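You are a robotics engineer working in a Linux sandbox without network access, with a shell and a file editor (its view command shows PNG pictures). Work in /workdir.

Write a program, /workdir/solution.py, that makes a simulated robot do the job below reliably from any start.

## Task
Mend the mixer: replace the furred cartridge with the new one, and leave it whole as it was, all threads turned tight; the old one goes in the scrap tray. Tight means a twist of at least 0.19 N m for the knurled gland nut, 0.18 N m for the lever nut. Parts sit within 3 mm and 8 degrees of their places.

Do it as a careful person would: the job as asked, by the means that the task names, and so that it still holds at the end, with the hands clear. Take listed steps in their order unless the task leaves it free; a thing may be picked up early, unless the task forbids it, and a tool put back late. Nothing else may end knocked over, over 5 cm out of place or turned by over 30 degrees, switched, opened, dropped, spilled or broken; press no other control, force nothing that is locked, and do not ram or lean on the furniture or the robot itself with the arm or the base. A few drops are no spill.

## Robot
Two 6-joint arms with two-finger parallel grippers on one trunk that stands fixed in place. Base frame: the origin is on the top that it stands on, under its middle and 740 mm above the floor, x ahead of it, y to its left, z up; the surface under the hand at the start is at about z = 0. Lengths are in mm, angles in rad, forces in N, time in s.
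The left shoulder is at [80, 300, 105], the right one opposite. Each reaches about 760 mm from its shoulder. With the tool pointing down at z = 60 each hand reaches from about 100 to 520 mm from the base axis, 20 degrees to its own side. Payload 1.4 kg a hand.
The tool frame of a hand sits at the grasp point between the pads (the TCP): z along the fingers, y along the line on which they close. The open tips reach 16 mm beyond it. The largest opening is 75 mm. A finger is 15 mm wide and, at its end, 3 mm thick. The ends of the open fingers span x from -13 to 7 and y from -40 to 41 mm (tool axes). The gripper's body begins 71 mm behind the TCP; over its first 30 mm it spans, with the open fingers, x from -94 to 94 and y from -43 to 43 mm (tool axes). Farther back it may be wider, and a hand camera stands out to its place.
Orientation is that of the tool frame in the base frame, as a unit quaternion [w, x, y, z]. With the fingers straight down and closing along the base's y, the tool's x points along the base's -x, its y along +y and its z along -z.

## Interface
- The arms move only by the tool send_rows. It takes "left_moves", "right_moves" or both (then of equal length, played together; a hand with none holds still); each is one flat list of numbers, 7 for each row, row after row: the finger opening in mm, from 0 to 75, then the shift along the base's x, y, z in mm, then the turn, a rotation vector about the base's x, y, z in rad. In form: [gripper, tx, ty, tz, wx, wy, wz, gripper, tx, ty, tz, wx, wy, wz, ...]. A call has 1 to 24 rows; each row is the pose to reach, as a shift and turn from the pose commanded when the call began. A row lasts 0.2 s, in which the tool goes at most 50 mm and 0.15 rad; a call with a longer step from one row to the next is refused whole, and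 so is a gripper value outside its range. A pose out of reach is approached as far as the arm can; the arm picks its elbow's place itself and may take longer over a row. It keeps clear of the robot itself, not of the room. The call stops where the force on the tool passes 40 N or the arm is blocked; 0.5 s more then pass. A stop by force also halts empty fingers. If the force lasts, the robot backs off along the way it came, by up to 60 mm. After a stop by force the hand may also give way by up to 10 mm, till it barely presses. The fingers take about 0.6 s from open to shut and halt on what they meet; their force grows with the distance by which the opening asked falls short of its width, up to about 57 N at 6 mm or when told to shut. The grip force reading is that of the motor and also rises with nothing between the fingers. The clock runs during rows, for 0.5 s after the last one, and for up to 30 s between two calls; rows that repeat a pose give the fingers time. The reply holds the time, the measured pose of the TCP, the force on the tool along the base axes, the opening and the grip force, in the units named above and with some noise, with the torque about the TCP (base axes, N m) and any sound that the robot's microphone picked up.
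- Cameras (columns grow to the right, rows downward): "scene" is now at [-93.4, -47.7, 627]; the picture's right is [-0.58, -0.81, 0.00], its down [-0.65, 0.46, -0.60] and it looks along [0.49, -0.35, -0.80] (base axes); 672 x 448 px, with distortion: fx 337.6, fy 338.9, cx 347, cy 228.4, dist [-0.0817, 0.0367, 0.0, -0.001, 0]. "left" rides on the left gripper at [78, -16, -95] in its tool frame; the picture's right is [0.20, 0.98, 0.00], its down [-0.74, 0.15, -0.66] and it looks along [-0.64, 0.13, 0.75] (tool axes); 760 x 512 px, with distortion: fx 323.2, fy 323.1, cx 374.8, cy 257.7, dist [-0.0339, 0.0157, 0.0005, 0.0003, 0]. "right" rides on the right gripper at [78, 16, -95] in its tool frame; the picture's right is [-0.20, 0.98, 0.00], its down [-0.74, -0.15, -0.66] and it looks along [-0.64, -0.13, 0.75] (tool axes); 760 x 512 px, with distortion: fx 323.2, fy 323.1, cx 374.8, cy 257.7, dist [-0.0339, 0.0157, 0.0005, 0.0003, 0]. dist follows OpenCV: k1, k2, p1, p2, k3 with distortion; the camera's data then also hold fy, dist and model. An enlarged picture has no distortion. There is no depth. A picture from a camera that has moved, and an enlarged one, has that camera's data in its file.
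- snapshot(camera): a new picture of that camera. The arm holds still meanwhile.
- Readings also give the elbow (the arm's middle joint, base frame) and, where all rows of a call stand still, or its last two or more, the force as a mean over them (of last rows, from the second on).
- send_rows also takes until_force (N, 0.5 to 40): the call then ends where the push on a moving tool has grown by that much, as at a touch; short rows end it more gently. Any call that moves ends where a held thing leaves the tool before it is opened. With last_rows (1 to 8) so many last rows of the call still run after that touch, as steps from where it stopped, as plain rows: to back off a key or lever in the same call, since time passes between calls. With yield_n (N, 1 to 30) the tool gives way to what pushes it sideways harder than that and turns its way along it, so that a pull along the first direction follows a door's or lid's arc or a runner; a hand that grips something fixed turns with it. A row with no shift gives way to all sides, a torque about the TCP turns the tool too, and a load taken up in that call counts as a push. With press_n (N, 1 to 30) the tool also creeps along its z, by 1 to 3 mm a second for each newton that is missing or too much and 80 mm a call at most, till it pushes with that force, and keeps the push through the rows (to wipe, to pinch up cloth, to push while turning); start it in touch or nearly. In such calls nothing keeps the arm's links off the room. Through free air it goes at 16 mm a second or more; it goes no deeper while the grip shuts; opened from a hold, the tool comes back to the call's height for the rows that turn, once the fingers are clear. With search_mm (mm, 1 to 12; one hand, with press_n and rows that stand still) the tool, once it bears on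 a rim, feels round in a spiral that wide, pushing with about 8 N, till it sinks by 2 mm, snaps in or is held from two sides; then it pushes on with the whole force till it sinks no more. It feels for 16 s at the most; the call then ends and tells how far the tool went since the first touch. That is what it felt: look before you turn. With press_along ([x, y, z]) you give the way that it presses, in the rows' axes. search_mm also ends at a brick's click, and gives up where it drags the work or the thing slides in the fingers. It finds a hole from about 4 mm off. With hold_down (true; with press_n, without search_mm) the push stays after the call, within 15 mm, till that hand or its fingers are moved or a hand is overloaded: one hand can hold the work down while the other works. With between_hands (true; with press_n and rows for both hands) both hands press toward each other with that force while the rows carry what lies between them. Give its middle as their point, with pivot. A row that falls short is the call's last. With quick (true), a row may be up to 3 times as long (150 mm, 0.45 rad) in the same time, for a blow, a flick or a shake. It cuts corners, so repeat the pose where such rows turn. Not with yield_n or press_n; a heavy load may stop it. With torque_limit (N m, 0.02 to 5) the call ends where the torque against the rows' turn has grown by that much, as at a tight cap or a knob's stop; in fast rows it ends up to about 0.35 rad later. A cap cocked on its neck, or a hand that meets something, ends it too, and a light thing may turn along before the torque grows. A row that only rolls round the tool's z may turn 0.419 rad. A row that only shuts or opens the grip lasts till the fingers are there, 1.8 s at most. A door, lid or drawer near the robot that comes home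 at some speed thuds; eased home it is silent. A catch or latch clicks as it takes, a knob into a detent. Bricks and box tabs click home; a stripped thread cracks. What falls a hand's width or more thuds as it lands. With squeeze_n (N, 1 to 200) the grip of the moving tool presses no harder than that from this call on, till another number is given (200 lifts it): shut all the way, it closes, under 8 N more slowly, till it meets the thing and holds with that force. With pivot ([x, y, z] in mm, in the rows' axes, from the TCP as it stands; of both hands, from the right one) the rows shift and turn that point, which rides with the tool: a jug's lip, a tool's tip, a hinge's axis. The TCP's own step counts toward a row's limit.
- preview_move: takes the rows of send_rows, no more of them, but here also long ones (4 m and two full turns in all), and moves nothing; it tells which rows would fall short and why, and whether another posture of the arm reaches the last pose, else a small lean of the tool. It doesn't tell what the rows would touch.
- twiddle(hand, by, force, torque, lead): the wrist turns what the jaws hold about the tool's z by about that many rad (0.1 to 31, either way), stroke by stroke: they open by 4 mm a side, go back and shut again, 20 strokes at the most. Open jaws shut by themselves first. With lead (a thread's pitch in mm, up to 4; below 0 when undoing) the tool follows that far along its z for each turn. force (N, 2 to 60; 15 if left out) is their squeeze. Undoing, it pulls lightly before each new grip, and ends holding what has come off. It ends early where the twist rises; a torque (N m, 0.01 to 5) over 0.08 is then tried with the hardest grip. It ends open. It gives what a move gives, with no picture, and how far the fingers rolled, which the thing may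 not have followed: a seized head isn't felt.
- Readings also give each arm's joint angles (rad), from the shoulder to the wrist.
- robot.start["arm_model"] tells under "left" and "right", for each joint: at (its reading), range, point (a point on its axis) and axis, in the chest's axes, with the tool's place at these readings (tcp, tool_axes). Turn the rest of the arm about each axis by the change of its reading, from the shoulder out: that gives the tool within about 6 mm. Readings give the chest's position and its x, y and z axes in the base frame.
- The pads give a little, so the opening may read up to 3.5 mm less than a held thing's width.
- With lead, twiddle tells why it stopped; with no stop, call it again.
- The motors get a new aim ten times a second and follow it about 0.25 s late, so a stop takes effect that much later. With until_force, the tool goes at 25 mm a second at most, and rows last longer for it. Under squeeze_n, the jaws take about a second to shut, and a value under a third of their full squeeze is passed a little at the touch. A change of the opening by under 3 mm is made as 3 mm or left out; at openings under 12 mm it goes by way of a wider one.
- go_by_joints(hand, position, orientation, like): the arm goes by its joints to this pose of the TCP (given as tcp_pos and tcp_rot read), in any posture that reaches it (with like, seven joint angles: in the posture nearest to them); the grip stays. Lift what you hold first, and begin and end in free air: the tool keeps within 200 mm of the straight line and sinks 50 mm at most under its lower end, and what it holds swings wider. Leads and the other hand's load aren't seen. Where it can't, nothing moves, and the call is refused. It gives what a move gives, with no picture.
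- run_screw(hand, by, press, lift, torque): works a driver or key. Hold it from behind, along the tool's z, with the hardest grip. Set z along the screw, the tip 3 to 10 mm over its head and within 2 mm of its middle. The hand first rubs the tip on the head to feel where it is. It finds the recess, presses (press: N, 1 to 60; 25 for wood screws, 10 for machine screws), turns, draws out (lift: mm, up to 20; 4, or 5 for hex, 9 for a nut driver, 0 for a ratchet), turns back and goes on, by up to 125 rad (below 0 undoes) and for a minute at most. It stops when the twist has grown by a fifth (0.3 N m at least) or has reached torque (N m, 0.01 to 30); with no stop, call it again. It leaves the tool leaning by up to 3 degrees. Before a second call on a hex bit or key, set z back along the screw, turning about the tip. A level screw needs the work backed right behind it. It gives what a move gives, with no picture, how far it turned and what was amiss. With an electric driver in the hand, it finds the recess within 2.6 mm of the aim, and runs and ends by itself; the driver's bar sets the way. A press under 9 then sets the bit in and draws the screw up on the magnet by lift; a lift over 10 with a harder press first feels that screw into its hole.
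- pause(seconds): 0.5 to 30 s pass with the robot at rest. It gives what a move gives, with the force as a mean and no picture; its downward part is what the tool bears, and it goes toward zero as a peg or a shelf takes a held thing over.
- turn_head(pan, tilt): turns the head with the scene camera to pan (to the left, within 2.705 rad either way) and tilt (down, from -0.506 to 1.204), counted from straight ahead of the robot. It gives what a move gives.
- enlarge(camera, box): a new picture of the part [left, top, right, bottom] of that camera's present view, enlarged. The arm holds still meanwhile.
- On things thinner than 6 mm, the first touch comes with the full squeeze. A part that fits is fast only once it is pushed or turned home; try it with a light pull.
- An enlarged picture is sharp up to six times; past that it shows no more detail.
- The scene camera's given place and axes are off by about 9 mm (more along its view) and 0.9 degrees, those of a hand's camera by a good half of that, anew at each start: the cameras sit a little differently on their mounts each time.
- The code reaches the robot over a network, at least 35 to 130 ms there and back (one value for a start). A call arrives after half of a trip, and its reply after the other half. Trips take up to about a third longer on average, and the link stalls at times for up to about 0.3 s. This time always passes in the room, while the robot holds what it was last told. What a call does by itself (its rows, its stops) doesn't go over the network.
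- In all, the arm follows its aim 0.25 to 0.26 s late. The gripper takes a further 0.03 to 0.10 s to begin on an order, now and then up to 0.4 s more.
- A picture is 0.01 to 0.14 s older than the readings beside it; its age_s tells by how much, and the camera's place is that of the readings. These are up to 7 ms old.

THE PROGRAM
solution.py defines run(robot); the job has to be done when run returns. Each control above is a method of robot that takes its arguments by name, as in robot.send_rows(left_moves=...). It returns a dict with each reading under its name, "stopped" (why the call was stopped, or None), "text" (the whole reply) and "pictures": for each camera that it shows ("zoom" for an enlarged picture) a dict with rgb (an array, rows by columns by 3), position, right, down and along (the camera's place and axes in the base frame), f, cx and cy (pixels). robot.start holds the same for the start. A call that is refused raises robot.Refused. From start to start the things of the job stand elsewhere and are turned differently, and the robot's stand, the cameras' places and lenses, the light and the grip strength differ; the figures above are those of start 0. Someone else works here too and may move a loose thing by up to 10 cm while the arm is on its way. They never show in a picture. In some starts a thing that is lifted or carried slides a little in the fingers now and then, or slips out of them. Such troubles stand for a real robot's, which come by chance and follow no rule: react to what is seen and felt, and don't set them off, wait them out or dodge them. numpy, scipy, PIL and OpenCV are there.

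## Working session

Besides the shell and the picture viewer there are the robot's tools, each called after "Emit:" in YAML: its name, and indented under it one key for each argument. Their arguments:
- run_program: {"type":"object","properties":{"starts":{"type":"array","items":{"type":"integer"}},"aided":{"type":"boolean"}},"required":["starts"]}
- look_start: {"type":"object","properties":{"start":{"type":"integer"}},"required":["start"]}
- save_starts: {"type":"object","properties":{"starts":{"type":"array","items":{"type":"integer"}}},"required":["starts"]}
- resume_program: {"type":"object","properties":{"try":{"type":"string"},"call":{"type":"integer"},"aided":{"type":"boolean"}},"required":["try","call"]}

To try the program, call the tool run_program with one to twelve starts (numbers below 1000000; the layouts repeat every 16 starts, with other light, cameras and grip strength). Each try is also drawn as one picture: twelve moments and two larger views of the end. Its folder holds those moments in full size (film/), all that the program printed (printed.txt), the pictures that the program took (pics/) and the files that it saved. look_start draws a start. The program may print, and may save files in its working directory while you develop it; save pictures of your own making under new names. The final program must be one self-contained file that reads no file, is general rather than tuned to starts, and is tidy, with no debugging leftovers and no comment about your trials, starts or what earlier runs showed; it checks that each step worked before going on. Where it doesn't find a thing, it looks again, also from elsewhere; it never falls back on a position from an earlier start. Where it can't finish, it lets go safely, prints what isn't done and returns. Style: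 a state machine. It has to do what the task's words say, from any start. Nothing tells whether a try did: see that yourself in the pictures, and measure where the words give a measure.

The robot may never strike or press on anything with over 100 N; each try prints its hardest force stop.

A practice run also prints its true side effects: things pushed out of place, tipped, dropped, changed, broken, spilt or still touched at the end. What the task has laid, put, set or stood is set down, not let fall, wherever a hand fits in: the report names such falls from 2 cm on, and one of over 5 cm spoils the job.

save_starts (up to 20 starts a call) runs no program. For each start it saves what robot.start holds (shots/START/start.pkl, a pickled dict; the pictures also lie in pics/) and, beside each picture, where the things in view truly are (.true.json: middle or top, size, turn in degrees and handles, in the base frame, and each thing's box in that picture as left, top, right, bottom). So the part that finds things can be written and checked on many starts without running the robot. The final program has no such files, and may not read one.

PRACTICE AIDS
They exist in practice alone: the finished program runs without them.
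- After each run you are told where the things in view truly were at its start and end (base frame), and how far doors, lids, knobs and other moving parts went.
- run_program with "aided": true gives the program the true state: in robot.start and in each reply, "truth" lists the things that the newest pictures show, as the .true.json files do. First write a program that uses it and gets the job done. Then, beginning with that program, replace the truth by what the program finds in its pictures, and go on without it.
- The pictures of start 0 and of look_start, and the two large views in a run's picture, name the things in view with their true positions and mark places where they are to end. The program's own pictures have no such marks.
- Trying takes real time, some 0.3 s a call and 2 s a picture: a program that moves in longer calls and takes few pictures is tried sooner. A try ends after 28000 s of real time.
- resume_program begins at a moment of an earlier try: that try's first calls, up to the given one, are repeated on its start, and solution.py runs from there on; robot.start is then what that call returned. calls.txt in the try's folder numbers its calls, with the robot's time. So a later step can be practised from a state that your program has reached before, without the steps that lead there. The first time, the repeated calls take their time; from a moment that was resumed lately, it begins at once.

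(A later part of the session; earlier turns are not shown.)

```bash
cd /workdir && wc -l src/*.py && cat dev/build.sh && cat src/a_geom.py src/b_vision.py
```

```text
   190 src/a_geom.py
   280 src/b_vision.py
   315 src/c_things.py
   300 src/d_arm.py
    95 src/e_room.py
   126 src/f_sight.py
   221 src/g_bench.py
   236 src/h_watch.py
   154 src/i_hands.py
   353 src/j_job.py
     4 src/z_main.py
  2274 total
#!/bin/sh
# usage: [STATE=file BASE=n] build.sh files...
cd /workdir; cat src/[a-y]_*.py dev/harness.py > dev/S.py; cat dev/S.py "$@" > solution.py
if [ -n "$STATE" ]; then echo "STATE='$(base64 -w0 $STATE)'" >> solution.py; else echo "STATE=None" >> solution.py; fi
echo "BASE=${BASE:-0}" >> solution.py
import collections
import heapq
import itertools

import cv2
import numpy as np
from scipy.ndimage import gaussian_filter1d

# ---------------------------------------------------------------- geometry

UP = np.array([0.0, 0.0, 1.0])
DOWN = np.diag([-1.0, 1.0, -1.0])


def vec(*values):
    return np.array(values, float)


def unit(v):
    return v / np.maximum(np.linalg.norm(v, axis=-1, keepdims=True), 1e-12)


def apart(a, b):
    """The level distance between points."""
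    return np.linalg.norm((a - b)[..., :2], axis=-1)


def wrap(angle, period=2 * np.pi):
    return (angle + period / 2) % period - period / 2


def turn(v):
    """Rotation matrix of a rotation vector."""
    return cv2.Rodrigues(np.array(v, float))[0]


def turn_z(angle):
    return turn([0, 0, angle])


def turn_of(R):
    """Rotation vector of a rotation matrix."""
    s = vec(R[2, 1] - R[1, 2], R[0, 2] - R[2, 0], R[1, 0] - R[0, 1]) / 2
    c = (np.trace(R) - 1) / 2
    if c < -0.99:
        return cv2.Rodrigues(np.ascontiguousarray(R))[0].ravel()
    n = np.linalg.norm(s)
    return s * (np.arctan2(n, c) / n) if n > 1e-12 else s


def from_quaternion(q):
    q = unit(np.array(q, float))
    return turn(2 * np.arctan2(np.linalg.norm(q[1:]), q[0]) * unit(q[1:]))


def to_quaternion(R):
    v = turn_of(R)
    half = np.linalg.norm(v) / 2
    return [float(np.cos(half))] + (np.sin(half) * unit(v)).tolist()


class Pose:
    """A place and an orientation; a @ b chains poses, pose(points) maps points."""

    def __init__(self, p=(0, 0, 0), R=None):
        self.p = np.array(p, float)
        self.R = np.eye(3) if R is None else R

    def __matmul__(self, other):
        return Pose(self(other.p), self.R @ other.R)

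    def __call__(self, points):
        return np.asarray(points, float) @ self.R.T + self.p

    def inverse(self):
        return Pose(-self.R.T @ self.p, self.R.T)

    def moved(self, x):
        """Shifted by x[:3], and turned about its own origin by x[3:] if given."""
        return Pose(self.p + x[:3], turn(x[3:]) @ self.R if len(x) > 3 else self.R)

    def raised(self, dz):
        return self.moved(UP * dz)

    def swung(self, v, about):
        """Turned by a rotation vector about a point."""
        return Pose(about + turn(v) @ (self.p - about), turn(v) @ self.R)

    def minus(self, other):
        return np.r_[self.p - other.p, turn_of(self.R @ other.R.T)]

    @property
    def yaw(self):
        return np.arctan2(self.R[1, 0], self.R[0, 0])


def jacobian(function, x, step=1e-4):
    y = function(x)
    return y, np.stack([(function(x + step * e) - y) / step for e in np.eye(len(x))], -1)


# ---------------------------------------------------------------- kinematics

SIDE = {'left': 1.0, 'right': -1.0}
LINKS = vec(264, 60, 245, 74)
UPPER_ARM, FOREARM, FOREARM_BEND, WRIST_LINK = LINKS[0], np.hypot(*LINKS[1:3]), np.arctan2(*LINKS[1:3]), LINKS[3]
WRIST_TO_TCP = vec(44.0, 0.0, 166.3)
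PINCH = vec(0, 0, 13)
JOINT_MIN = vec(-2.583, -1.536, 0.035, -1.536, 0.035, -2.059)
JOINT_MAX = vec(3.019, 2.059, 3.054, 1.536, 3.106, 2.059)


def arm_base(hand):
    return vec(60, 300 * SIDE[hand], 0)


def hand_at(point, yaw, pitch):
    """The tool's pose with the pinch between its fingertips at this point, facing yaw; a pitch below 0 leans it back."""
    R = turn_z(yaw) @ turn([0, pitch, 0]) @ DOWN
    return Pose(point - R @ PINCH, R)


def heading(tool):
    """The yaw that the tool faces."""
    return np.arctan2(-tool.R[0, 1], tool.R[1, 1])


def pitch_of(tool):
    return -np.arcsin(tool.R[:, 2] @ turn_z(heading(tool))[:, 0])


def chain(hand, q):
    """The places of the shoulder, the elbow, the forearm's heel and the two wrist hinges, and the tool's pose."""
    s = SIDE[hand]
    slopes = vec(q[1], q[1] + q[2] - np.pi / 2, q[1] + q[2], q[1] + q[2] + q[3])
    links = LINKS[:, None] * np.stack([np.sin(slopes), np.zeros(4), np.cos(slopes)], 1)
    plane = turn_z(-s * q[0])
    hinges = arm_base(hand) + np.cumsum(np.vstack([vec(20, 0, 105), links]), axis=0) @ plane.T
    R = plane @ turn([0, slopes[3], 0]) @ turn([-s * (q[4] - np.pi / 2), 0, 0]) @ turn_z(-s * q[5])
    return hinges, Pose(hinges[4] + R @ WRIST_TO_TCP, R)


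def forward(hand, q):
    """The tool's pose at these six joint angles."""
    return chain(hand, q)[1]


def inverse(hand, pose):
    """The joint angles (elbow up) for this pose of the tool; None if it is too far."""
    s = SIDE[hand]
    wrist = pose(-WRIST_TO_TCP) - arm_base(hand)
    azimuth = np.arctan2(wrist[1], wrist[0])
    R = turn_z(-azimuth) @ pose.R
    slope = np.arctan2(R[0, 2], R[2, 2]) % (2 * np.pi)
    out = np.hypot(wrist[0], wrist[1]) - 20 - WRIST_LINK * np.sin(slope)
    up = wrist[2] - 105 - WRIST_LINK * np.cos(slope)
    c = (out ** 2 + up ** 2 - UPPER_ARM ** 2 - FOREARM ** 2) / (2 * UPPER_ARM * FOREARM)
    if abs(c) > 1:
        return None
    bend = np.arccos(c)
    shoulder = np.arctan2(out, up) - np.arctan2(FOREARM * np.sin(bend), UPPER_ARM + FOREARM * c)
    elbow = bend + FOREARM_BEND
    return vec(-s * azimuth, shoulder, elbow, slope - shoulder - elbow,
               np.arccos(np.clip(-s * R[1, 2], -1, 1)), -s * np.arctan2(R[1, 0], R[1, 1]))


def joint_room(q):
    """How far the nearest joint is from its end; the stretched elbow counts as an end."""
    if q is None:
        return -1.0
    return min((q - JOINT_MIN).min(), (JOINT_MAX - q).min(), (q[2] - FOREARM_BEND - 0.35) / 2)


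FINGER_BALLS = np.array([[0, 2, 11, 6], [-8, 3, 0, 9], [-3, 5, -16, 11], [-24, 4, -16, 12], [-4, 12, -42, 14],
                         [-34, 12, -42, 16], [-20, 8, -72, 26], [-55, 8, -72, 26]], float)
HAND_BALLS = np.array([[-44, 24, -100, 42], [-44, -24, -100, 42], [-72, 24, -86, 26], [-72, -24, -86, 26], [0, 0, -95, 30],
                       [-44, 0, -160, 45], [35, 8, -108, 26], [78, 16, -100, 30]], float)
ARM_BALLS = np.array([[0, 50], [0.2, 42], [0.4, 40], [0.6, 40], [0.8, 45], [1, 55], [2, 52], [2.2, 50], [2.4, 42], [2.6, 40], [2.8, 42],
                      [3, 46], [3.5, 50], [4, 50]])
HAND_BODY = np.array([[-94, 0, -71], [94, 0, -71]], float)
SHOULDER_BALLS = 2 * len(FINGER_BALLS) + len(HAND_BALLS) + np.arange(2)


def balls(hand, q, opening):
    """Balls (x, y, z, radius) that fill the arm: the fingers' first, then the hand's, then the links'."""
    hinges, tool = chain(hand, q)
    finger = FINGER_BALLS + [0, opening / 2, 0, 0]
    near = np.vstack([finger, finger * [1, -1, 1, 1], HAND_BALLS * [1, -SIDE[hand], 1, 1]])
    links = np.stack([np.interp(ARM_BALLS[:, 0], range(5), column) for column in hinges.T], 1)
    return np.c_[np.vstack([tool(near[:, :3]), links]), np.r_[near[:, 3], ARM_BALLS[:, 1]]]


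# ---------------------------------------------------------------- pictures

class View:
    """A picture with its lens and the pose of its camera (axes: right, down, along)."""

    def __init__(self, picture, pose=None):
        if pose is None:
            u, _, v = np.linalg.svd(np.array([picture[k] for k in ('right', 'down', 'along')], float).T)
            pose = Pose(picture['position'], u @ v)
        self.pose = pose
        self.focal = vec(picture['f'], picture.get('fy', picture['f']))
        self.centre = vec(picture['cx'], picture['cy'])
        self.lens = np.array(picture.get('dist', np.zeros(5)), float)
        self.image = picture['rgb'].astype(np.float32)
        self.size = vec(*self.image.shape[1::-1])
        self.blind = np.zeros(self.image.shape[:2], np.uint8)

    def local_pixels(self, points):
        z = np.maximum(points[..., 2], 1.0)
        x, y = points[..., 0] / z, points[..., 1] / z
        r2 = np.minimum(x * x + y * y, 4.0)
        k1, k2, p1, p2, k3 = self.lens
        gain = 1 + r2 * (k1 + r2 * (k2 + r2 * k3))
        bent = [x * gain + 2 * p1 * x * y + p2 * (r2 + 2 * x * x), y * gain + p1 * (r2 + 2 * y * y) + 2 * p2 * x * y]
        return np.stack(bent, -1) * self.focal + self.centre

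    def pixels(self, points, pose=None):
        pose = pose or self.pose
        return self.local_pixels((np.asarray(points, float) - pose.p) @ pose.R)

    def rays(self, pixels):
        pixels = np.asarray(pixels, float)
        flat = (pixels - self.centre) / self.focal
        one = np.ones(flat.shape[:-1] + (1,))
        for _ in range(6):
            flat = flat - (self.local_pixels(100 * np.concatenate([flat, one], -1)) - pixels) / self.focal
        return unit(np.concatenate([flat, one], -1) @ self.pose.R.T)

    def on_level(self, pixels, z):
        rays = self.rays(pixels)
        return self.pose.p + rays * (z - self.pose.p[2]) / np.minimum(rays[..., 2:], -1e-3)

    def shows(self, pixels, margin=4):
        """Which pixels lie in the picture and are not covered."""
        inside = np.clip(pixels, margin, self.size - 1 - margin)
        return (inside == pixels).all(-1) & (self.blind[inside[..., 1].astype(int), inside[..., 0].astype(int)] == 0)

    def cover(self, points, margin):
        """Marks the outline of these points, widened by so many mm, as showing nothing of use."""
        if ((points - self.pose.p) @ self.pose.R[:, 2]).max() < 0:
            return
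        hull = cv2.convexHull(np.clip(self.pixels(points), -8000, 8000).astype(np.int32))
        cv2.fillConvexPoly(self.blind, hull, 1)
        cv2.polylines(self.blind, [hull], True, 1, int(2 * margin * self.pixels_per_mm(points.mean(0))) + 1)

    def colours(self, pixels, image=None):
        uv = np.asarray(pixels, np.float32)
        grid = uv.reshape(-1, uv.shape[-2], 2)
        found = cv2.remap(self.image if image is None else image, grid[..., 0], grid[..., 1], cv2.INTER_LINEAR,
                          borderMode=cv2.BORDER_REPLICATE)
        return found.reshape(uv.shape[:-1] + (3,))

    def pixels_per_mm(self, point):
        return self.focal[0] / max((point - self.pose.p) @ self.pose.R[:, 2], 20.0)

    def balance(self, gain):
        """Scale the colours so that the green mat has its usual tone; gain serves where too little mat shows."""
        pixels = np.stack(np.meshgrid(*(np.arange(4, n, 8) for n in self.size)), -1)
        near = np.linalg.norm((self.on_level(pixels, 0) - self.pose.p)[..., :2], axis=-1) < 450
        some = self.colours(pixels)[near]
        mat = some[(some[:, 1] > 1.1 * some[:, 0]) & (some[:, 1] > 1.02 * some[:, 2]) & (some[:, 1] > 60)]
        if len(mat) > 0.08 * near.size:
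            gain = np.float32([126, 157, 134]) / np.median(mat[mat[:, 1] >= np.median(mat[:, 1])], 0)
        self.image = self.image * gain
        return gain


def is_mat(c):
    return (c[..., 1] > 1.06 * c[..., 0]) & (c[..., 1] > 0.98 * c[..., 2]) & (c[..., 1] > 30)


def is_wood(c):
    r, g, b = c[..., 0], c[..., 1], c[..., 2]
    return (r > 0.99 * g) & (r < 1.55 * g) & (b < 0.86 * g) & (r > 40)


def is_grey(c):
    return (c[..., 2] > 0.78 * c[..., 1]) & (c[..., 0] < 1.2 * c[..., 1])


def is_red(c):
    r, g, b = c[..., 0], c[..., 1], c[..., 2]
    return (r > 1.7 * g) & (r > 1.7 * b) & (r > 50) & (b > 0.6 * g)


def is_blue(c):
    return (c[..., 2] > 1.25 * c[..., 1]) & (c[..., 2] > 1.5 * c[..., 0]) & (c[..., 2] > 45)


def is_bluish(c):
    return c[..., 2] > 1.15 * c[..., 0]


def is_orange(c):
    r, g, b = c[..., 0], c[..., 1], c[..., 2]
    return (r > 1.4 * g) & (r < 2.6 * g) & (b < 0.55 * g) & (r > 70)


def is_brass(c):
    return (c[..., 2] < 0.6 * c[..., 1]) & (c[..., 0] > 0.85 * c[..., 1]) & (c[..., 0] < 1.8 * c[..., 1])


def is_white(c):
    return (c.min(-1) > 110) & (np.ptp(c, axis=-1) < 0.18 * c.max(-1)) & (c[..., 0] > 0.94 * c[..., 1])


def is_dark(c):
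    return (c.max(-1) < 100) & (np.ptp(c, axis=-1) < 26)


def other_than(test):
    return lambda c: ~test(c)


class Edge:
    """A kind of edge: a score that falls across it by `least` or more, and a test of the colours on its two sides.

    A score with three channels may change either way.
    """

    def __init__(self, score, least, sides):
        self.score, self.least, self.sides = score, least, sides

    def find(self, view, pixels, normals, reach):
        """The offset of the best such edge along each normal, and whether there is one."""
        half = int(2 * (reach + 3))
        t = np.arange(-half, half + 1) * 0.5
        colours = view.colours(pixels[:, None] + normals[:, None] * t[None, :, None])
        fall = -6 * gaussian_filter1d(self.score(colours), 2, axis=1, order=1, mode='nearest')
        fall = np.linalg.norm(fall, axis=2) if fall.ndim == 3 else fall
        smooth = gaussian_filter1d(colours, 1.5, axis=1, mode='nearest')
        peak = (fall >= np.roll(fall, 1, 1)) & (fall > np.roll(fall, -1, 1)) & (fall > self.least)
        peak &= self.sides(np.roll(smooth, 5, 1), np.roll(smooth, -5, 1)) & (np.abs(t) <= reach)
        merit = np.where(peak, np.minimum(fall, 4 * self.least) * (1 - 0.6 * np.abs(t) / reach), 0)
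        k, row = np.clip(merit.argmax(1), 1, len(t) - 2), np.arange(len(pixels))
        a, b, c = fall[row, k - 1], fall[row, k], fall[row, k + 1]
        offset = t[k] + 0.25 * (a - c) / np.minimum(a - 2 * b + c, -1e-6)
        return offset, (merit[row, k] > 0) & view.shows(pixels + normals * offset[:, None])


WOOD_EDGE = Edge(lambda c: c[..., 0] - 0.8 * c[..., 1], 10, lambda a, b: is_wood(a) & is_mat(b))
SCREW_EDGE = Edge(lambda c: c[..., 2] - 0.6 * c[..., 0], 10, lambda a, b: is_grey(a) & (b[..., 2] < 0.86 * b[..., 1]))
RED_EDGE = Edge(lambda c: c[..., 0] - 1.3 * c[..., 1], 20, lambda a, b: is_red(a) & ~is_red(b) & ~is_dark(b))
BLUE_EDGE = Edge(lambda c: c[..., 2] - 0.7 * c[..., 0], 20, lambda a, b: is_blue(a) & ~is_blue(b) & ~is_dark(b))
PAPER_EDGE = Edge(lambda c: c.min(-1), 20, lambda a, b: is_white(a) & is_mat(b))
ANY_EDGE = Edge(lambda c: c, 14, lambda a, b: True)
DARK_EDGE = Edge(lambda c: -c.max(-1), 25, lambda a, b: is_dark(a) & (b.max(-1) > a.max(-1) + 30))


def circle(radius, z, count=48, at=(0, 0)):
    a = np.arange(count) * 2 * np.pi / count
    return np.stack([at[0] + radius * np.cos(a), at[1] + radius * np.sin(a), np.full(count, float(z))], 1)


def drum(radius, z0, z1, count=48, at=(0, 0)):
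    return np.vstack([circle(radius, z0, count, at), circle(radius, z1, count, at)])


def block(xs, ys, zs):
    return np.array([[x, y, z] for x in xs for y in ys for z in zs], float)


def edge_normals(project, points, along):
    d = project(points + 0.05 * unit(along)) - project(points - 0.05 * unit(along))
    return unit(np.stack([d[:, 1], -d[:, 0]], 1))


class Solid:
    """A convex solid whose outline shows as a kind of edge; gap is the spacing of the probes in mm."""

    def __init__(self, corners, edge, gap=1.5):
        self.corners, self.edge, self.gap = corners, edge, gap

    def probes(self, project):
        hull = cv2.convexHull(project(self.corners).astype(np.float32), returnPoints=False).ravel()
        start, step = self.corners[hull], self.corners[np.roll(hull, -1)] - self.corners[hull]
        length = np.maximum(np.linalg.norm(step, axis=1), 1e-6)
        ends = np.cumsum(length)
        s = np.arange(self.gap / 2, ends[-1], self.gap)
        k = np.searchsorted(ends, s)
        points = start[k] + step[k] * (1 - (ends[k] - s) / length[k])[:, None]
        return points, edge_normals(project, points, step[k])


class Lines:
    """Points on fixed edges, with the directions in which these run."""

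    def __init__(self, points, along, edge):
        self.points, self.along, self.edge = points, along, edge

    def probes(self, project):
        return self.points, edge_normals(project, self.points, self.along)


class Fit:
    """Moves the parameters x of project(x, points) until the shapes lie on their edges in the view.

    spread is the covariance of x beforehand; reaches are the search widths in mm, coarse to fine.
    Afterwards `weight` is the information that the picture gave, and `share` the part of each outline found.
    """

    def __init__(self, view, project, shapes, spread, reaches, scale, start=None):
        prior = np.linalg.inv(spread)
        self.x = np.zeros(len(prior)) if start is None else start
        for reach in reaches:
            reach = max(reach * scale, 2.0)
            points, normals, seen, owner, counts = self.measure(view, project, shapes, reach)
            noise = max(reach / 5, 0.15 * scale, 0.4)
            for _ in range(5):
                miss, slope = jacobian(lambda x: ((project(x, points) - seen) * normals).sum(1), self.x)
                weights = 1 / (1 + (miss / noise) ** 2) ** 2 / (3 * noise) ** 2
                self.weight = slope.T @ (slope * weights[:, None])
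                self.x = self.x - np.linalg.solve(self.weight + prior, slope.T @ (weights * miss) + prior @ self.x)
        good = np.abs(miss) < 2.2 * noise
        self.count = np.bincount(owner[good], minlength=len(shapes))
        self.share, self.shown = self.count / np.maximum(counts, 1), counts
        self.spread = np.linalg.inv(self.weight + prior)
        self.seen, self.miss = seen, miss / scale

    def measure(self, view, project, shapes, reach):
        found, counts = [], []
        for i, shape in enumerate(shapes):
            points, normals = shape.probes(lambda p: project(self.x, p))
            pixels = project(self.x, points)
            offset, ok = shape.edge.find(view, pixels, normals, reach)
            found.append((points[ok], normals[ok], (pixels + normals * offset[:, None])[ok], np.full(ok.sum(), i)))
            counts.append(view.shows(pixels).sum())
        return [np.concatenate(column) for column in zip(*found)] + [np.array(counts)]


# ---------------------------------------------------------------- the fingers and the mixer's board

def nominal_mount(hand):
    """The pose of a hand's camera in its tool frame, as built."""
    s = -SIDE[hand]
    along = unit(vec(-0.6431, -0.1332 * s, 0.7541))
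    right = unit(np.cross(along, UP))
    return Pose([77.8, 16.1 * s, -95.1], np.array([right, np.cross(along, right), along]).T)


FINGER_CORNERS = np.array([[5.1, 0.04, 15.4], [5.75, 2.71, 16.2], [5.9, 7.58, -11.7], [6.1, 23.55, -50.4],
                           [-5.2, 0.07, 15.6], [-37.1, 1.44, -19.55], [-17.9, 0.1, 1.6]])
FINGER_LINES = [(1, 2, 0.15, 0.9, 14, 1), (2, 3, 0.1, 0.75, 20, 1), (0, 1, 0.3, 0.7, 3, 1),
                (0, 4, 0.3, 0.8, 6, -1), (4, 6, 0.15, 0.9, 10, -1), (6, 5, 0.1, 1.0, 10, -1)]


def finger_outline(opening):
    shapes = []
    for side in (1, -1):
        corners = FINGER_CORNERS * [1, side, 1] + [0, side * opening / 2, 0]
        for i, j, first, last, count, sense in FINGER_LINES:
            t = np.linspace(first, last, count)[:, None]
            along = np.tile((corners[j] - corners[i]) * side * sense, (count, 1))
            shapes.append(Lines(corners[i] * (1 - t) + corners[j] * t, along, DARK_EDGE))
    return shapes


def finger_corners(opening):
    corners = np.vstack([FINGER_CORNERS, block((6, -45), (0, 23), (-50,))]) + [0, opening / 2, 0]
    return corners, corners * [1, -1, 1]


BOARD_CORNERS = block((-60.2, 60.2), (-95.2, 95.2), (0, 10))
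BOARD_SHAPES = [Solid(BOARD_CORNERS, WOOD_EDGE, 3.0)]
BOARD_SHAPES += [Solid(circle(3.7, 11.5, 24, (x, y)), SCREW_EDGE, 1.0) for x in (-50, 50) for y in (-85, 85)]
BOARD_SHAPES += [Solid(drum(10.2, 62.3 * s, 78.2 * s, 32)[:, [0, 2, 1]] + 21 * UP, edge, 2.5)
                 for s, edge in ((1, RED_EDGE), (-1, BLUE_EDGE))]
COARSE, FINE = (20, 14, 10, 7, 5, 4), (4, 2.5, 1.5, 1)
```

```bash
cd /workdir && cat src/c_things.py src/d_arm.py
```

```text
# ---------------------------------------------------------------- things and how they are found

def segment(a, b, gap):
    """Points along a line, and its direction at each."""
    count = max(int(np.linalg.norm(b - a) / gap), 1)
    return a + (b - a) * (np.arange(count)[:, None] + 0.5) / count, np.tile(b - a, (count, 1))


def outside(gaps):
    """The signed distance to a solid, from the distances to its pairs of faces."""
    return np.linalg.norm(np.maximum(gaps, 0), axis=-1) + np.minimum(gaps.max(-1), 0)


class Drum:
    """An upright cylinder, perhaps with a bevelled rim, a bore, and a mouth in its underside.

    The openings tell its ends apart, so their edges count as much as a rim's, however small they are.
    """

    def __init__(self, radius, low, high, bevel=0.0, bore=0.0, mouth=0.0):
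        self.radius, self.low, self.high, self.bevel, self.bore, self.mouth = radius, low, high, bevel, bore, mouth
        self.corners, self.core = drum(radius, low, high, 12), circle(0.8 * radius + 0.2 * bore, (low + high) / 2, 16)
        self.skin = np.vstack([circle(r, z, count) for z in np.linspace(low, high, int((high - low) / 25) + 2)
                               for r, count in ((radius, int(radius / 3) + 3), (radius / 2, 3))])

    def distance(self, p):
        r, z = np.hypot(p[..., 0], p[..., 1]), p[..., 2]
        side = np.maximum(r - self.radius, self.bore - r) if self.bore else r - self.radius
        d = outside(np.stack([side, np.maximum(self.low - z, z - self.high)], -1))
        return np.maximum(d, (r - self.radius + z - self.high + self.bevel) / np.sqrt(2))

    def wires(self, eye, up, gap):
        rims = [(self.radius, self.low), (self.radius, self.high - self.bevel)]
        rims += [(self.radius - self.bevel, self.high)] * (self.bevel > 1.2)
        for radius, z in (self.bore, self.high), (self.mouth, self.low):
            rims += [(radius, z)] * (round(self.radius / radius) if radius else 0)
        for radius, z in rims:
            points = circle(radius, z, int(2 * np.pi * radius / gap) + 1)
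            yield points, np.cross(UP, points)
        aside = np.arccos(self.radius / max(np.hypot(*eye[:2]), self.radius))
        for angle in (aside, -aside) * int(aside > 0):
            foot = turn_z(np.arctan2(eye[1], eye[0]) + angle)[:, 0] * self.radius
            yield segment(foot + UP * self.low, foot + UP * (self.high - self.bevel), gap)


class Box:
    """A box. One that mirrors its surroundings shows only the face that is up."""

    def __init__(self, xs, ys, zs, mirrors=False):
        self.corners, self.mirrors = block(xs, ys, zs), mirrors
        self.middle, self.half = self.corners.mean(0), np.ptp(self.corners, axis=0) / 2
        self.core = 0.7 * self.corners + 0.3 * self.middle
        self.skin = block(*(np.linspace(a, b, min(int((b - a) / 15), 5) + 2) for a, b in (xs, ys, zs)))

    def distance(self, p):
        return outside(np.abs(p - self.middle) - self.half)

    def wires(self, eye, up, gap):
        axis = np.abs(up).argmax()
        shows = (self.corners - self.middle)[:, axis] * up[axis] * self.mirrors >= 0
        for i, bit in itertools.product(range(8), (1, 2, 4)):
            if not i & bit and shows[i] and shows[i | bit]:
                yield segment(self.corners[i], self.corners[i | bit], gap)


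class Dot(Box):
    """A round patch on a level face."""

    def __init__(self, x, y, z, radius):
        super().__init__((x, x), (y, y), (z, z))
        self.radius = radius

    def wires(self, eye, up, gap):
        points = circle(self.radius, 0, int(2 * np.pi * self.radius / gap) + 1)
        yield points + self.middle, np.cross(UP, points)


class Turned:
    """A solid at a fixed pose."""

    def __init__(self, solid, pose):
        self.solid, self.pose, self.back = solid, pose, pose.inverse()
        self.corners, self.core, self.skin = pose(solid.corners), pose(solid.core), pose(solid.skin)

    def distance(self, p):
        return self.solid.distance(self.back(p))

    def wires(self, eye, up, gap):
        for points, along in self.solid.wires(self.back(eye), self.back.R @ up, gap):
            yield self.pose(points), along @ self.back.R


class Easel:
    """A sheet that stands on its lower edge, along y, and leans back toward x."""

    def __init__(self, lean, width, height):
        self.lean, self.width, self.height = lean, width, height
        self.corners = self.face((-1, 1), (0, 1))

    def face(self, across, up):
        """Points on the sheet; both arguments are shares, from -1 to 1 and from 0 to 1."""
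        return np.array([[self.lean * u, self.width * a, self.height * u] for a in across for u in up], float)

    def distance(self, p):
        front = p @ unit(vec(-self.height, 0, self.lean))
        return outside(np.stack([front, p[..., 0] - self.lean, np.abs(p[..., 1]) - self.width], -1))


class Thing:
    """A thing made of solids. marks are pairs of a colour test and points that should show that colour;
    it looks the same when turned by `period` (0 for a round thing)."""

    def __init__(self, name, solids, marks=(), period=0.0):
        self.name, self.solids, self.marks, self.period = name, solids, marks, period
        self.corners = np.vstack([solid.corners for solid in solids])
        self.pose = None

    def distance(self, points, pose=None):
        local = (pose or self.pose).inverse()(points)
        return np.min([solid.distance(local) for solid in self.solids], axis=0)

    def outline(self, view, pose, others=(), gap=1.2):
        """The edges that the view should show of the thing at this pose."""
        eye = view.pose.p
        wires = [wire for solid in self.solids for wire in solid.wires(pose.inverse()(eye), pose.R[2], gap)]
        points, along = (np.vstack(column) for column in zip(*wires))
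        world = pose(points)
        sight = world[:, None] + unit(eye - world)[:, None] * np.geomspace(0.8, 110, 22)[:, None]
        clear = self.distance(sight, pose).min(1) > -0.12
        for other in others:
            clear &= other.distance(sight).min(1) > -0.12
        return Lines(points[clear], along[clear], ANY_EDGE)

    def twins(self):
        """The turns after which the thing fits its place again; a round thing is given none."""
        return (0, np.pi) if self.period == np.pi else (0,)

    def scan(self, views, middle, radius, step, yaws=None, pull=0.0):
        """The best place on the table by colour alone: its score (-1 to 1) and the pose. Each mm from the middle costs `pull`."""
        extent = apart(self.corners, 0).max()
        pad = int((extent + 40) / step)
        ticks = step * np.arange(-int(radius / step) - pad, int(radius / step) + pad + 1)
        grid = np.stack(np.meshgrid(ticks + middle[0], ticks + middle[1], 0.0, indexing='ij'), -1)[:, :, 0]
        size, maps = len(ticks) - 2 * pad, {}

        def votes(test, z):
            if (test, z) not in maps:
                total = weight = np.zeros(grid.shape[:2], np.float32)
                for view in views:
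                    pixels = view.pixels(grid + UP * z)
                    shown = view.shows(pixels)
                    total, weight = total + shown * (2 * test(view.colours(pixels)) - 1), weight + shown
                maps[test, z] = (total / np.maximum(weight, 1)).astype(np.float32)
            return maps[test, z]

        best, best_yaw = np.full((size, size), -2.0, np.float32), np.zeros((size, size))
        for yaw in np.arange(0, self.period + 1e-6, 1.2 * step / extent) if yaws is None else yaws:
            shares = np.zeros((len(self.marks), size, size), np.float32)
            for share, (test, points) in zip(shares, self.marks):
                for x, y, z in points @ turn_z(yaw).T:
                    i, j = pad + round(x / step), pad + round(y / step)
                    share += votes(test, round(z))[i:i + size, j:j + size] / len(points)
            score = 0.7 * shares.mean(0) + 0.3 * shares.min(0)
            best_yaw[score > best] = yaw
            best = np.maximum(best, score)
        best, places = cv2.GaussianBlur(best, (0, 0), 0.7), grid[pad:-pad, pad:-pad]
        k = np.unravel_index((best - pull * apart(places[..., :2], middle[:2])).argmax(), best.shape)
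        return best[k], Pose(places[k], turn_z(best_yaw[k]))

    def sweep(self, view, poses, shifts, others=(), blur=0.7):
        """These poses, each moved by the shift at which its edges fit the view best; the best come first."""
        if not poses:
            return []
        width = blur * np.median([view.pixels_per_mm(pose.p) for pose in poses])
        image, reach, found = cv2.GaussianBlur(view.image, (0, 0), max(width, 0.8)), max(width, 1.0), []
        for pose in poses:
            points, normals = self.outline(view, pose, others, 3 * blur).probes(lambda p: view.pixels(pose(p)))
            if not len(points):
                continue
            pixels = view.pixels(pose(points) + shifts[:, None])
            across, along = (np.linalg.norm(view.colours(pixels + reach * n, image) - view.colours(pixels - reach * n, image), axis=2)
                             for n in (normals, normals[:, ::-1] * [1, -1]))
            merit = (view.shows(pixels) * (across - along) / (np.maximum(across, along) + 20)).mean(1)
            found.append((merit.max(), pose.moved(shifts[merit.argmax()])))
        return [pose for _, pose in sorted(found, key=lambda pair: -pair[0])] or poses

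    def sight(self, view, pose, spread, reaches, others=()):
        """Fits the thing's edges to the view, from a pose whose shift and turn have this covariance."""
        x, scale = np.zeros(6), view.pixels_per_mm(pose.p)
        for some in (reaches[:-1], reaches[-1:]):
            outline = self.outline(view, pose.moved(x), others)
            if len(outline.points) < 10:
                return Sighting(pose, 0.0)
            fit = Fit(view, lambda x, p: view.pixels(pose.moved(x)(p)), [outline], spread, some, scale, x)
            x = fit.x
        return Sighting(pose.moved(x), fit.share[0] * min(fit.shown[0] / 40, 1))


Sighting = collections.namedtuple('Sighting', 'pose edges')
THREAD = 2 * np.pi * 3


class Part(Thing):
    """A part of the mixer. Its origin is the middle of its underside, which sits at the height `seat`.

    The fingertips take it at the height `hold`, where it is `width` wide. On its way to the seat it passes
    narrow places at the heights `gates` above the seat, and it may need a `push` to go home. A nut has a
    thread of `pitch` mm, and is `wound` so many rad onto it. On the table it lies at the pose `rest`,
    and its yaw may be off by `swing`. Its `postures` are itself and up to two `falls`: on its side and on its head.
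    """

    def __init__(self, name, solids, colour, seat, hold, width, weight, gates, squeeze, falls=0, period=0.0, pitch=0.0, push=0.0):
        super().__init__(name, solids, (), period)
        self.colour, self.seat, self.hold, self.width, self.weight = colour, seat, hold, width, weight
        self.gates, self.squeeze, self.pitch, self.push = gates, squeeze, pitch, push
        self.height, self.opening = self.corners[:, 2].max(), min(width + 20, 75)
        self.rest, self.swing = Pose(), 0.8 if period == np.pi else 0.2
        self.wound, self.tight = THREAD, True
        self.whole, self.righted, self.postures = self, None, [self]
        for _ in range(falls):
            self.postures.append(Toppled(self.postures[-1]))

    def put_at(self, pose):
        """Notes that the part is in this posture, at this pose."""
        for posture in self.whole.postures:
            posture.pose = pose if posture is self else None

    def is_borne_out(self, view, seen):
        """Whether a sighting is of this part: by its edges, and by the colour that tells it from its like."""
        pixels = view.pixels(seen.pose(self.solids[0].core))
        shown = view.shows(pixels)
        return seen.edges > 0.45 and self.colour(view.colours(pixels))[shown].sum() >= 0.4 * shown.sum()


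class Toppled(Part):
    """A round part that has fallen from the posture `righted` by a quarter turn, its top toward -x.

    Its origin is on the table, under the point at which it is held; `frame` is the origin of the other posture.
    """

    def __init__(self, righted):
        tipped = Pose(R=turn([0, -np.pi / 2, 0]))
        solids = [solid for solid in righted.solids if not isinstance(solid, Box)]
        self.frame = tipped.moved(vec(righted.hold, 0, -tipped(righted.corners)[:, 2].min()))
        super().__init__(righted.name, [Turned(solid, self.frame) for solid in solids], righted.colour, righted.seat, self.frame.p[2],
                         righted.width, righted.weight, (), righted.squeeze, period=0.0 if righted.righted else 2 * np.pi)
        self.whole, self.righted = righted.whole, righted


def cartridge(name, colour):
    solids = [Drum(17.4, 0, 40, 0.5), Box((-1.5, 1.5), (-20, 20), (9, 22)), Drum(12, 40, 60, 0.5),
              Box((-5, 5), (-5, 5), (60, 78)), Drum(2.8, 78, 89, 0.8)]
    return Part(name, solids, colour, seat=34, hold=50, width=24, weight=0.6, gates=(22, 13), squeeze=45, falls=1, period=np.pi)


def new_cartridge():
    part = cartridge('new cartridge', is_bluish)
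    part.marks = [(is_white, circle(10, 54, 8)), (is_blue, np.vstack([circle(15, 37, 8), circle(8, 24, 4)])), (is_mat, circle(32, 50, 6))]
    return part


def ring(name, colour, radius, height, seat):
    return Part(name, [Drum(radius, 0, height, bore=13.3, mouth=13.3)], colour,
                seat=seat, hold=height - 1.2, width=2 * radius, weight=0.1, gates=(94 - seat,), squeeze=20, falls=1)


def lever():
    solids = [Box((-15, 15), (-15, 15), (0, 16), True), Box((-71, -15), (-7.4, 7.4), (3, 16), True),
              Box((-3.3, 3.3), (-3.3, 3.3), (15, 16), True), Dot(-60.5, 3.5, 16, 2.9), Dot(-60.5, -3.5, 16, 2.9)]
    part = Part('lever', solids, other_than(is_red),
                seat=100, hold=7.5, width=30, weight=0.6, gates=(23, 14), squeeze=60, period=2 * np.pi, push=20)
    part.rest = Pose().swung(vec(0, -0.052, 0), vec(-15, 0, 0))
    return part


def mixer_parts():
    """The parts from the bottom up, and then the new cartridge."""
    return [
        cartridge('furred cartridge', other_than(is_bluish)),
        ring('white ring', other_than(is_red), 17.5, 8, 74),
        Part('gland nut', [Drum(25, 0, 37, 1.5, 13, 22.4)], is_brass,
             seat=48, hold=20, width=50, weight=1.0, gates=(34, 12), squeeze=60, falls=2, pitch=1.5),
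        ring('red ring', is_red, 16.8, 9, 85),
        Part('chrome sleeve', [Drum(28.5, 0, 58, 3.0, 8.5, 26.4)], other_than(is_brass),
             seat=40, hold=38, width=56.8, weight=0.8, gates=(45, 18), squeeze=40, falls=2),
        lever(),
        Part('lever nut', [Drum(12.9, 0, 16, 3.2, 0, 4.2)], is_dark,
             seat=116, hold=8.3, width=25.5, weight=0.1, gates=(7,), squeeze=60, falls=2, pitch=1.0),
        new_cartridge()]


def mixer_body():
    solids = [Box((-60, 60), (-95, 95), (0, 10)), Box((-11, 11), (-78, 78), (10, 32)), Drum(25, 10, 38), Drum(21, 38, 56, bore=18.3)]
< truncated lines 296-332 >
...      return getattr(self.robot, name)(**arguments)
        except self.robot.Refused as refusal:
            raise Trouble(f'{name} was refused: {refusal}')


class Eye:
    """One camera: takes pictures, whole or enlarged, and balances their colours."""

    def __init__(self, link, name):
        self.link, self.name = link, name
        self.first = View(link.start['pictures'][name])
        self.gain = self.first.balance(np.ones(3, np.float32))

    def take(self, pose=None, points=None, margin=12.0, most=4.0):
        """A picture from the camera at this pose, enlarged up to `most` times around the points if given."""
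        picture, whole = None, self.first.size
        if points is not None:
            pixels = np.clip(self.first.pixels(points, pose), 0, whole)
            size = whole * max(((np.ptp(pixels, axis=0) + 2 * margin) / whole).max(), 1 / most)
            if size[0] < 0.8 * whole[0]:
                corner = np.clip((pixels.min(0) + pixels.max(0) - size) / 2, 0, whole - size)
                box = np.r_[corner, corner + size].round().tolist()
                picture = self.link.call('enlarge', camera=self.name, box=box)['pictures']['zoom']
        view = View(picture or self.link.call('snapshot', camera=self.name)['pictures'][self.name])
        self.gain = view.balance(self.gain)
        return view


class Arm:
    """One arm. It learns from its camera where the hand truly is, and leads its joints through their friction.

    `error` holds the six joints' offsets, the shift of the arm's foot, the camera's shift and turn on its
    mount, and the six joints' present play; `spread` is its covariance. `aim` is what the motors were last told.
    """

    PLAY = vec(3.0, 1.5, 1.5, 2.5, 2.5, 2.5) * 1e-3
    FRICTION = vec(7, 6.7, 15.3, 6.5, 9.4, 8) * 1e-3
    PULSE_NOISE = vec(1.2, 1.8, 1.8, 1.2, 1.2, 2.0) * 1e-3
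    STIFFNESS = vec(80, 80, 80, 5, 5, 5)
    LAG_ROWS = vec(0, 0, 0, 1.1, 1.1, 1.0)

    def __init__(self, link, hand):
        self.link, self.hand = link, hand
        self.eye = Eye(link, hand)
        self.read(link.start)
        self.told_mount = forward(hand, self.q).inverse() @ self.eye.first.pose
        self.error = np.zeros(21)
        self.spread = np.diag(np.r_[[0.03] * 6, 12, 12, 1.5, [7] * 3, [0.011] * 3, self.PLAY] ** 2)
        self.breakaway = np.array([vec(4, 5, 5, 8, 7, 4), vec(4, 3, 4, 8, 7, 4)]) * 1e-3
        self.aim, self.seen_at, self.sense = self.q, self.q, np.zeros(6)
        self.opening, self.burden, self.adrift = 75.0, 0.0, False

    # Where the hand is.

    def read(self, reply):
        got = {name: np.array(reply[f'{self.hand}_{name}'], float)
               for name in ('joint angles', 'tcp_pos', 'tcp_rot', 'force', 'wrist_torque', 'gripper_width')}
        self.q = got['joint angles'][[0, 1, 3, 4, 5, 6]]
        self.refine(Pose(got['tcp_pos'], from_quaternion(got['tcp_rot'])), 0.5, 0.01)
        self.force, self.torque, self.width = got['force'], got['wrist_torque'], float(got['gripper_width'])

    def refine(self, tool, share, most):
        solved = inverse(self.hand, tool)
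        if solved is not None and np.abs(solved - self.q).max() < most:
            self.q = self.q + share * (solved - self.q)

    def pose(self, q=None, error=None):
        """Where the tool truly is."""
        e = self.error if error is None else error
        return forward(self.hand, (self.q if q is None else q) + e[:6] + e[15:]).moved(e[6:9])

    def pinch(self):
        return self.pose()(PINCH)

    def mount(self, error=None):
        return nominal_mount(self.hand).moved((self.error if error is None else error)[9:15])

    def camera(self, error=None):
        return self.pose(None, error) @ self.mount(error)

    def balls(self, q=None, opening=None):
        found = balls(self.hand, (self.q if q is None else q) + self.error[:6], self.width if opening is None else opening)
        return found + np.r_[self.error[6:9], 0]

    def solve(self, pose):
        q = inverse(self.hand, pose.moved(-self.error[6:9]))
        return None if q is None else q - self.error[:6] - self.error[15:]

    def reach(self, pose):
        q = self.solve(pose)
        if joint_room(q) < 0.01:
            raise Trouble('a pose is out of reach')
        return q

    def azimuth(self, point):
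        way = point - arm_base(self.hand)
        return np.arctan2(way[1], way[0])

    # What its camera teaches.

    def look(self, points=None, **how):
        """A picture with the camera's true pose, and with the fingers blanked out."""
        view = self.eye.take(self.camera(), points, **how)
        self.refine(view.pose @ self.told_mount.inverse(), 1.0, 0.1)
        view.pose = self.camera()
        for corners in finger_corners(self.width):
            view.cover(self.pose()(corners), 0.8)
        return view

    def learn(self, measure, target, weight, floor, most=90.0):
        """Kalman update from a measured pose, if that is credible; measure(error) predicts it, and weight is its information."""
        noise = np.linalg.inv(weight + np.diag([1e-4] * 3 + [1.0] * 3)) + np.diag(np.repeat(floor, 3) ** 2)
        error = self.error
        for _ in range(3):
            miss, slope = jacobian(lambda e: measure(e).minus(target), error)
            surprise, trust = miss - slope @ (error - self.error), np.linalg.inv(slope @ self.spread @ slope.T + noise)
            gain = self.spread @ slope.T @ trust
            error = self.error - gain @ surprise
        print('chi %.1f' % (surprise @ trust @ surprise), end=' ')
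        if surprise @ trust @ surprise > most:
            return False
        keep = np.eye(21) - gain @ slope
        self.error, self.spread = error, keep @ self.spread @ keep.T + gain @ noise @ gain.T
        return True

    def see_fingers(self):
        """Finds how the camera sits on its mount from the outline of the open fingers."""
        view, mount = self.eye.take(), self.mount()
        fit = Fit(view, lambda x, p: view.pixels(p, mount.moved(x)), finger_outline(self.width), np.diag([15] * 3 + [0.025] * 3) ** 2,
                  (16, 12, 8, 4, 2, 1, 0.6), 2.6)
        return fit.share.mean() > 0.75 and self.learn(self.mount, mount.moved(fit.x), 4 * fit.weight, (0.15, 0.001))

    def loosen_play(self):
        """A joint that has moved may have taken up its play anew."""
        fresh = np.clip(np.abs(self.q - self.seen_at) / 0.01, 0.3, 1)
        keep = np.r_[np.ones(15), np.sqrt(1 - fresh ** 2)]
        self.error = self.error * keep
        self.spread = self.spread * np.outer(keep, keep) + np.diag(np.r_[np.zeros(15), fresh * self.PLAY] ** 2)
        self.seen_at = self.q

    def see_board(self, view, board):
        """Corrects the hand's place, and the view's, from the board in it."""
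        self.loosen_play()
        camera = self.camera()
        slope = jacobian(lambda e: self.camera(e).minus(camera), self.error)[1]
        spread = slope @ self.spread @ slope.T + np.diag([0.3] * 3 + [0.001] * 3) ** 2

        def fitted(shapes, reaches, start=None):
            return Fit(view, lambda x, p: view.pixels(board(p), camera.moved(x)), shapes, 4 * spread, reaches,
                       view.pixels_per_mm(board.p), start)

        fits = [fitted(BOARD_SHAPES, FINE)]
        if fits[0].share[0] < 0.8:
            for shift in square_of_shifts(50 if spread[0, 0] > 100 else 0, 25):
                rough = fitted(BOARD_SHAPES[:1] + BOARD_SHAPES[5:], COARSE, np.r_[shift, 0, 0, 0])
                fits.append(fitted(BOARD_SHAPES, FINE, rough.x))
        fit = max(fits, key=lambda tried: tried.count.sum())
        print('board', len(fits), fit.count.sum(), '%.2f' % fit.share[0], end=' ')
        if fit.count.sum() < 40 or fit.share[0] < 0.5:
            return False
        alone = np.linalg.solve(fit.weight + 1e-3 * np.linalg.inv(spread), np.linalg.solve(fit.spread, fit.x))
        learnt = self.learn(self.camera, camera.moved(alone), fit.weight, (0.05, 0.0003))
        view.pose = self.camera()
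        return learnt

    def see_point(self, view, seems, point):
        """Corrects the hand's place, and the view's, from a known point that seems to lie elsewhere."""
        relative, ray = view.pose.inverse() @ Pose(seems), unit(seems - view.pose.p)
        weight = np.kron(np.diag([1, 0]), np.eye(3) - 0.97 * np.outer(ray, ray)) / 0.3 ** 2
        self.learn(lambda e: self.camera(e) @ relative, Pose(point), weight, (0.2, 0.0003), 12.0)
        view.pose = self.camera()

    # How it moves.

    def slope(self, q):
        """How the pinch shifts and turns with each joint."""
        here = self.pose(q) @ Pose(PINCH)
        return jacobian(lambda x: (self.pose(x) @ Pose(PINCH)).minus(here), q, 1e-6)[1]

    def flex(self, q, push=0.0, twist=0.0):
        """How far the aim must lie beyond q to bear the burden, to push upward (N) and to twist about the vertical (N m)."""
        if not (push or twist or self.burden):
            return np.zeros(6)
        slope = self.slope(q)
        return (slope[2] * (push + self.burden) / 1000 + slope[5] * twist) / self.STIFFNESS

    def friction(self, q):
        """How far each joint trails its aim; the shoulder's friction grows with its load."""
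        return self.FRICTION + vec(0, abs(0.0153 * np.sin(q[1]) + 0.0084), 0, 0, 0, 0)

    def send(self, aims, quick=False, **options):
        """Sends joint aims as rows, with more between them where a step would be too long."""
        rows, last = [], self.aim
        for aim in np.clip(aims, JOINT_MIN + 0.006, JOINT_MAX - 0.006):
            gap = forward(self.hand, aim).minus(forward(self.hand, last))
            count = int(max(np.linalg.norm(gap[:3]) / 46, np.linalg.norm(gap[3:]) / 0.14) / (3 if quick else 1)) + 1
            rows += [last + (aim - last) * (i + 1) / count for i in range(count)]
            last = aim
        for i in range(0, len(rows), 24):
            start, some = forward(self.hand, self.aim), rows[i:i + 24]
            moves = np.concatenate([np.r_[self.opening, forward(self.hand, q).minus(start)] for q in some]).tolist()
            reply = self.link.call('send_rows', **{f'{self.hand}_moves': moves}, **options, **({'quick': True} if quick else {}))
            self.read(reply)
            self.aim = some[-1]
            if reply['stopped'] or 'out of reach' in reply['text']:
                self.aim, self.sense, self.adrift = self.q, np.zeros(6), True
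                raise Trouble(reply['stopped'] or 'the arm fell short of a pose')

    def resume_aim(self):
        """Makes the commanded pose known again, in free air, after a stop has left it adrift."""
        q, pose = self.q, forward(self.hand, self.q)
        self.aim, self.sense = q, np.zeros(6)
        self.read(self.link.call('go_by_joints', hand=self.hand, position=pose.p.tolist(), orientation=to_quaternion(pose.R),
                                 like=np.insert(q, 2, 0).tolist()))
        self.adrift = False

    def follow(self, path, stride=30.0, swing=0.1, push=0.0, twist=0.0):
        """Leads the joints along a path in eased stretches, each aimed ahead by its friction and its lag.

        A row goes at most `stride` mm and `swing` rad."""
        path = np.array([self.q, *path])
        poses = [forward(self.hand, q) for q in path]
        gaps = np.array([b.minus(a) for a, b in zip(poses, poses[1:])])
        costs = np.max([np.linalg.norm(gaps[:, :3], axis=1) / stride, np.linalg.norm(gaps[:, 3:], axis=1) / swing,
                        np.abs(np.diff(path, axis=0)).max(1) / swing], axis=0)
        marks = np.r_[0, np.cumsum(costs + 1e-9)]
        stretches = int(marks[-1] / 19) + 1
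        count = int(marks[-1] / stretches + 2.5)
        ease = np.minimum(np.minimum(np.arange(count) + 1, count - np.arange(count)), 3)
        for stretch in range(stretches):
            along = (stretch + np.r_[0, np.cumsum(ease) / ease.sum(), 1]) * marks[-1] / stretches
            qs, aims = np.stack([np.interp(along, marks, column) for column in path.T], 1), []
            for before, q, after in zip(qs, qs[1:], [*qs[2:], qs[-1]]):
                self.sense = np.where(np.abs(q - before) > 2e-4, np.sign(q - before), self.sense)
                aims.append(q + self.flex(q, push, twist) + self.sense * self.friction(q) + self.LAG_ROWS * (after - before) / 2)
            self.send(aims, quick=swing > 0.12)

    def check_arrival(self, goal):
        miss = self.pose().minus(goal)
        if np.linalg.norm(miss[:3]) > 14 or np.linalg.norm(miss[3:]) > 0.12:
            raise Trouble('something holds the hand back')

    def slide(self, goal, stride=12.0, start=None, **how):
        """Moves the tool along a straight line."""
        start = start or self.pose()
        way = goal.minus(start)
        count = int(max(np.linalg.norm(way[:3]) / 10, np.linalg.norm(way[3:]) / 0.1)) + 1
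        self.follow([self.reach(start.moved(way * (i + 1) / count)) for i in range(count)], stride, **how)

    def rise(self, height, stride=12.0, **how):
        self.slide(self.pose().raised(height), stride, **how)

    def settle(self, goal, within=0.5, rounds=6):
        """Nudges the tool to within so many mm of a pose. Each pulse is a little off, so few joints are pulsed."""
        slope, scale = self.slope(self.reach(goal)), vec(1, 1, 0.4, 40, 40, 25)
        slope, joints = slope * scale[:, None], np.arange(6)
        scatter = (np.linalg.norm(slope, axis=0) * self.PULSE_NOISE) ** 2
        for _ in range(rounds):
            miss = (goal @ Pose(PINCH)).minus(self.pose() @ Pose(PINCH)) * scale
            if np.linalg.norm(miss) < within:
                return
            tries = []
            for used in itertools.product((0, 1), repeat=6):
                step = np.linalg.pinv(slope * used) @ miss * used
                tries.append((np.sum((miss - slope @ step) ** 2) + scatter @ used, step))
            step = min(tries, key=lambda pair: pair[0])[1]
            if not step.any():
                return
            target, sense, side = self.q + step, np.sign(step), (step > 0).astype(int)
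            rest = target + self.flex(target)
            self.send([rest + sense * (self.friction(target) + self.breakaway[side, joints])] * 2 + [rest])
            self.sense = np.zeros(6)
            self.breakaway[side, joints] += np.clip(0.4 * (target - self.q) * sense, -0.003, 0.003)
            self.breakaway = np.clip(self.breakaway, -0.003, 0.016)

    def bear(self, push=0.0, twist=0.0, rows=2):
        """Stays where it is and pushes upward and twists so hard; with neither it comes to rest without strain."""
        self.sense = np.zeros(6)
        self.send([self.q + self.flex(self.q, push, twist)] * rows)

    def grip(self, opening, squeeze=None):
        self.opening = float(min(opening, 75))
        self.send([self.aim], **({'squeeze_n': squeeze} if squeeze else {}))
        return self.width
```

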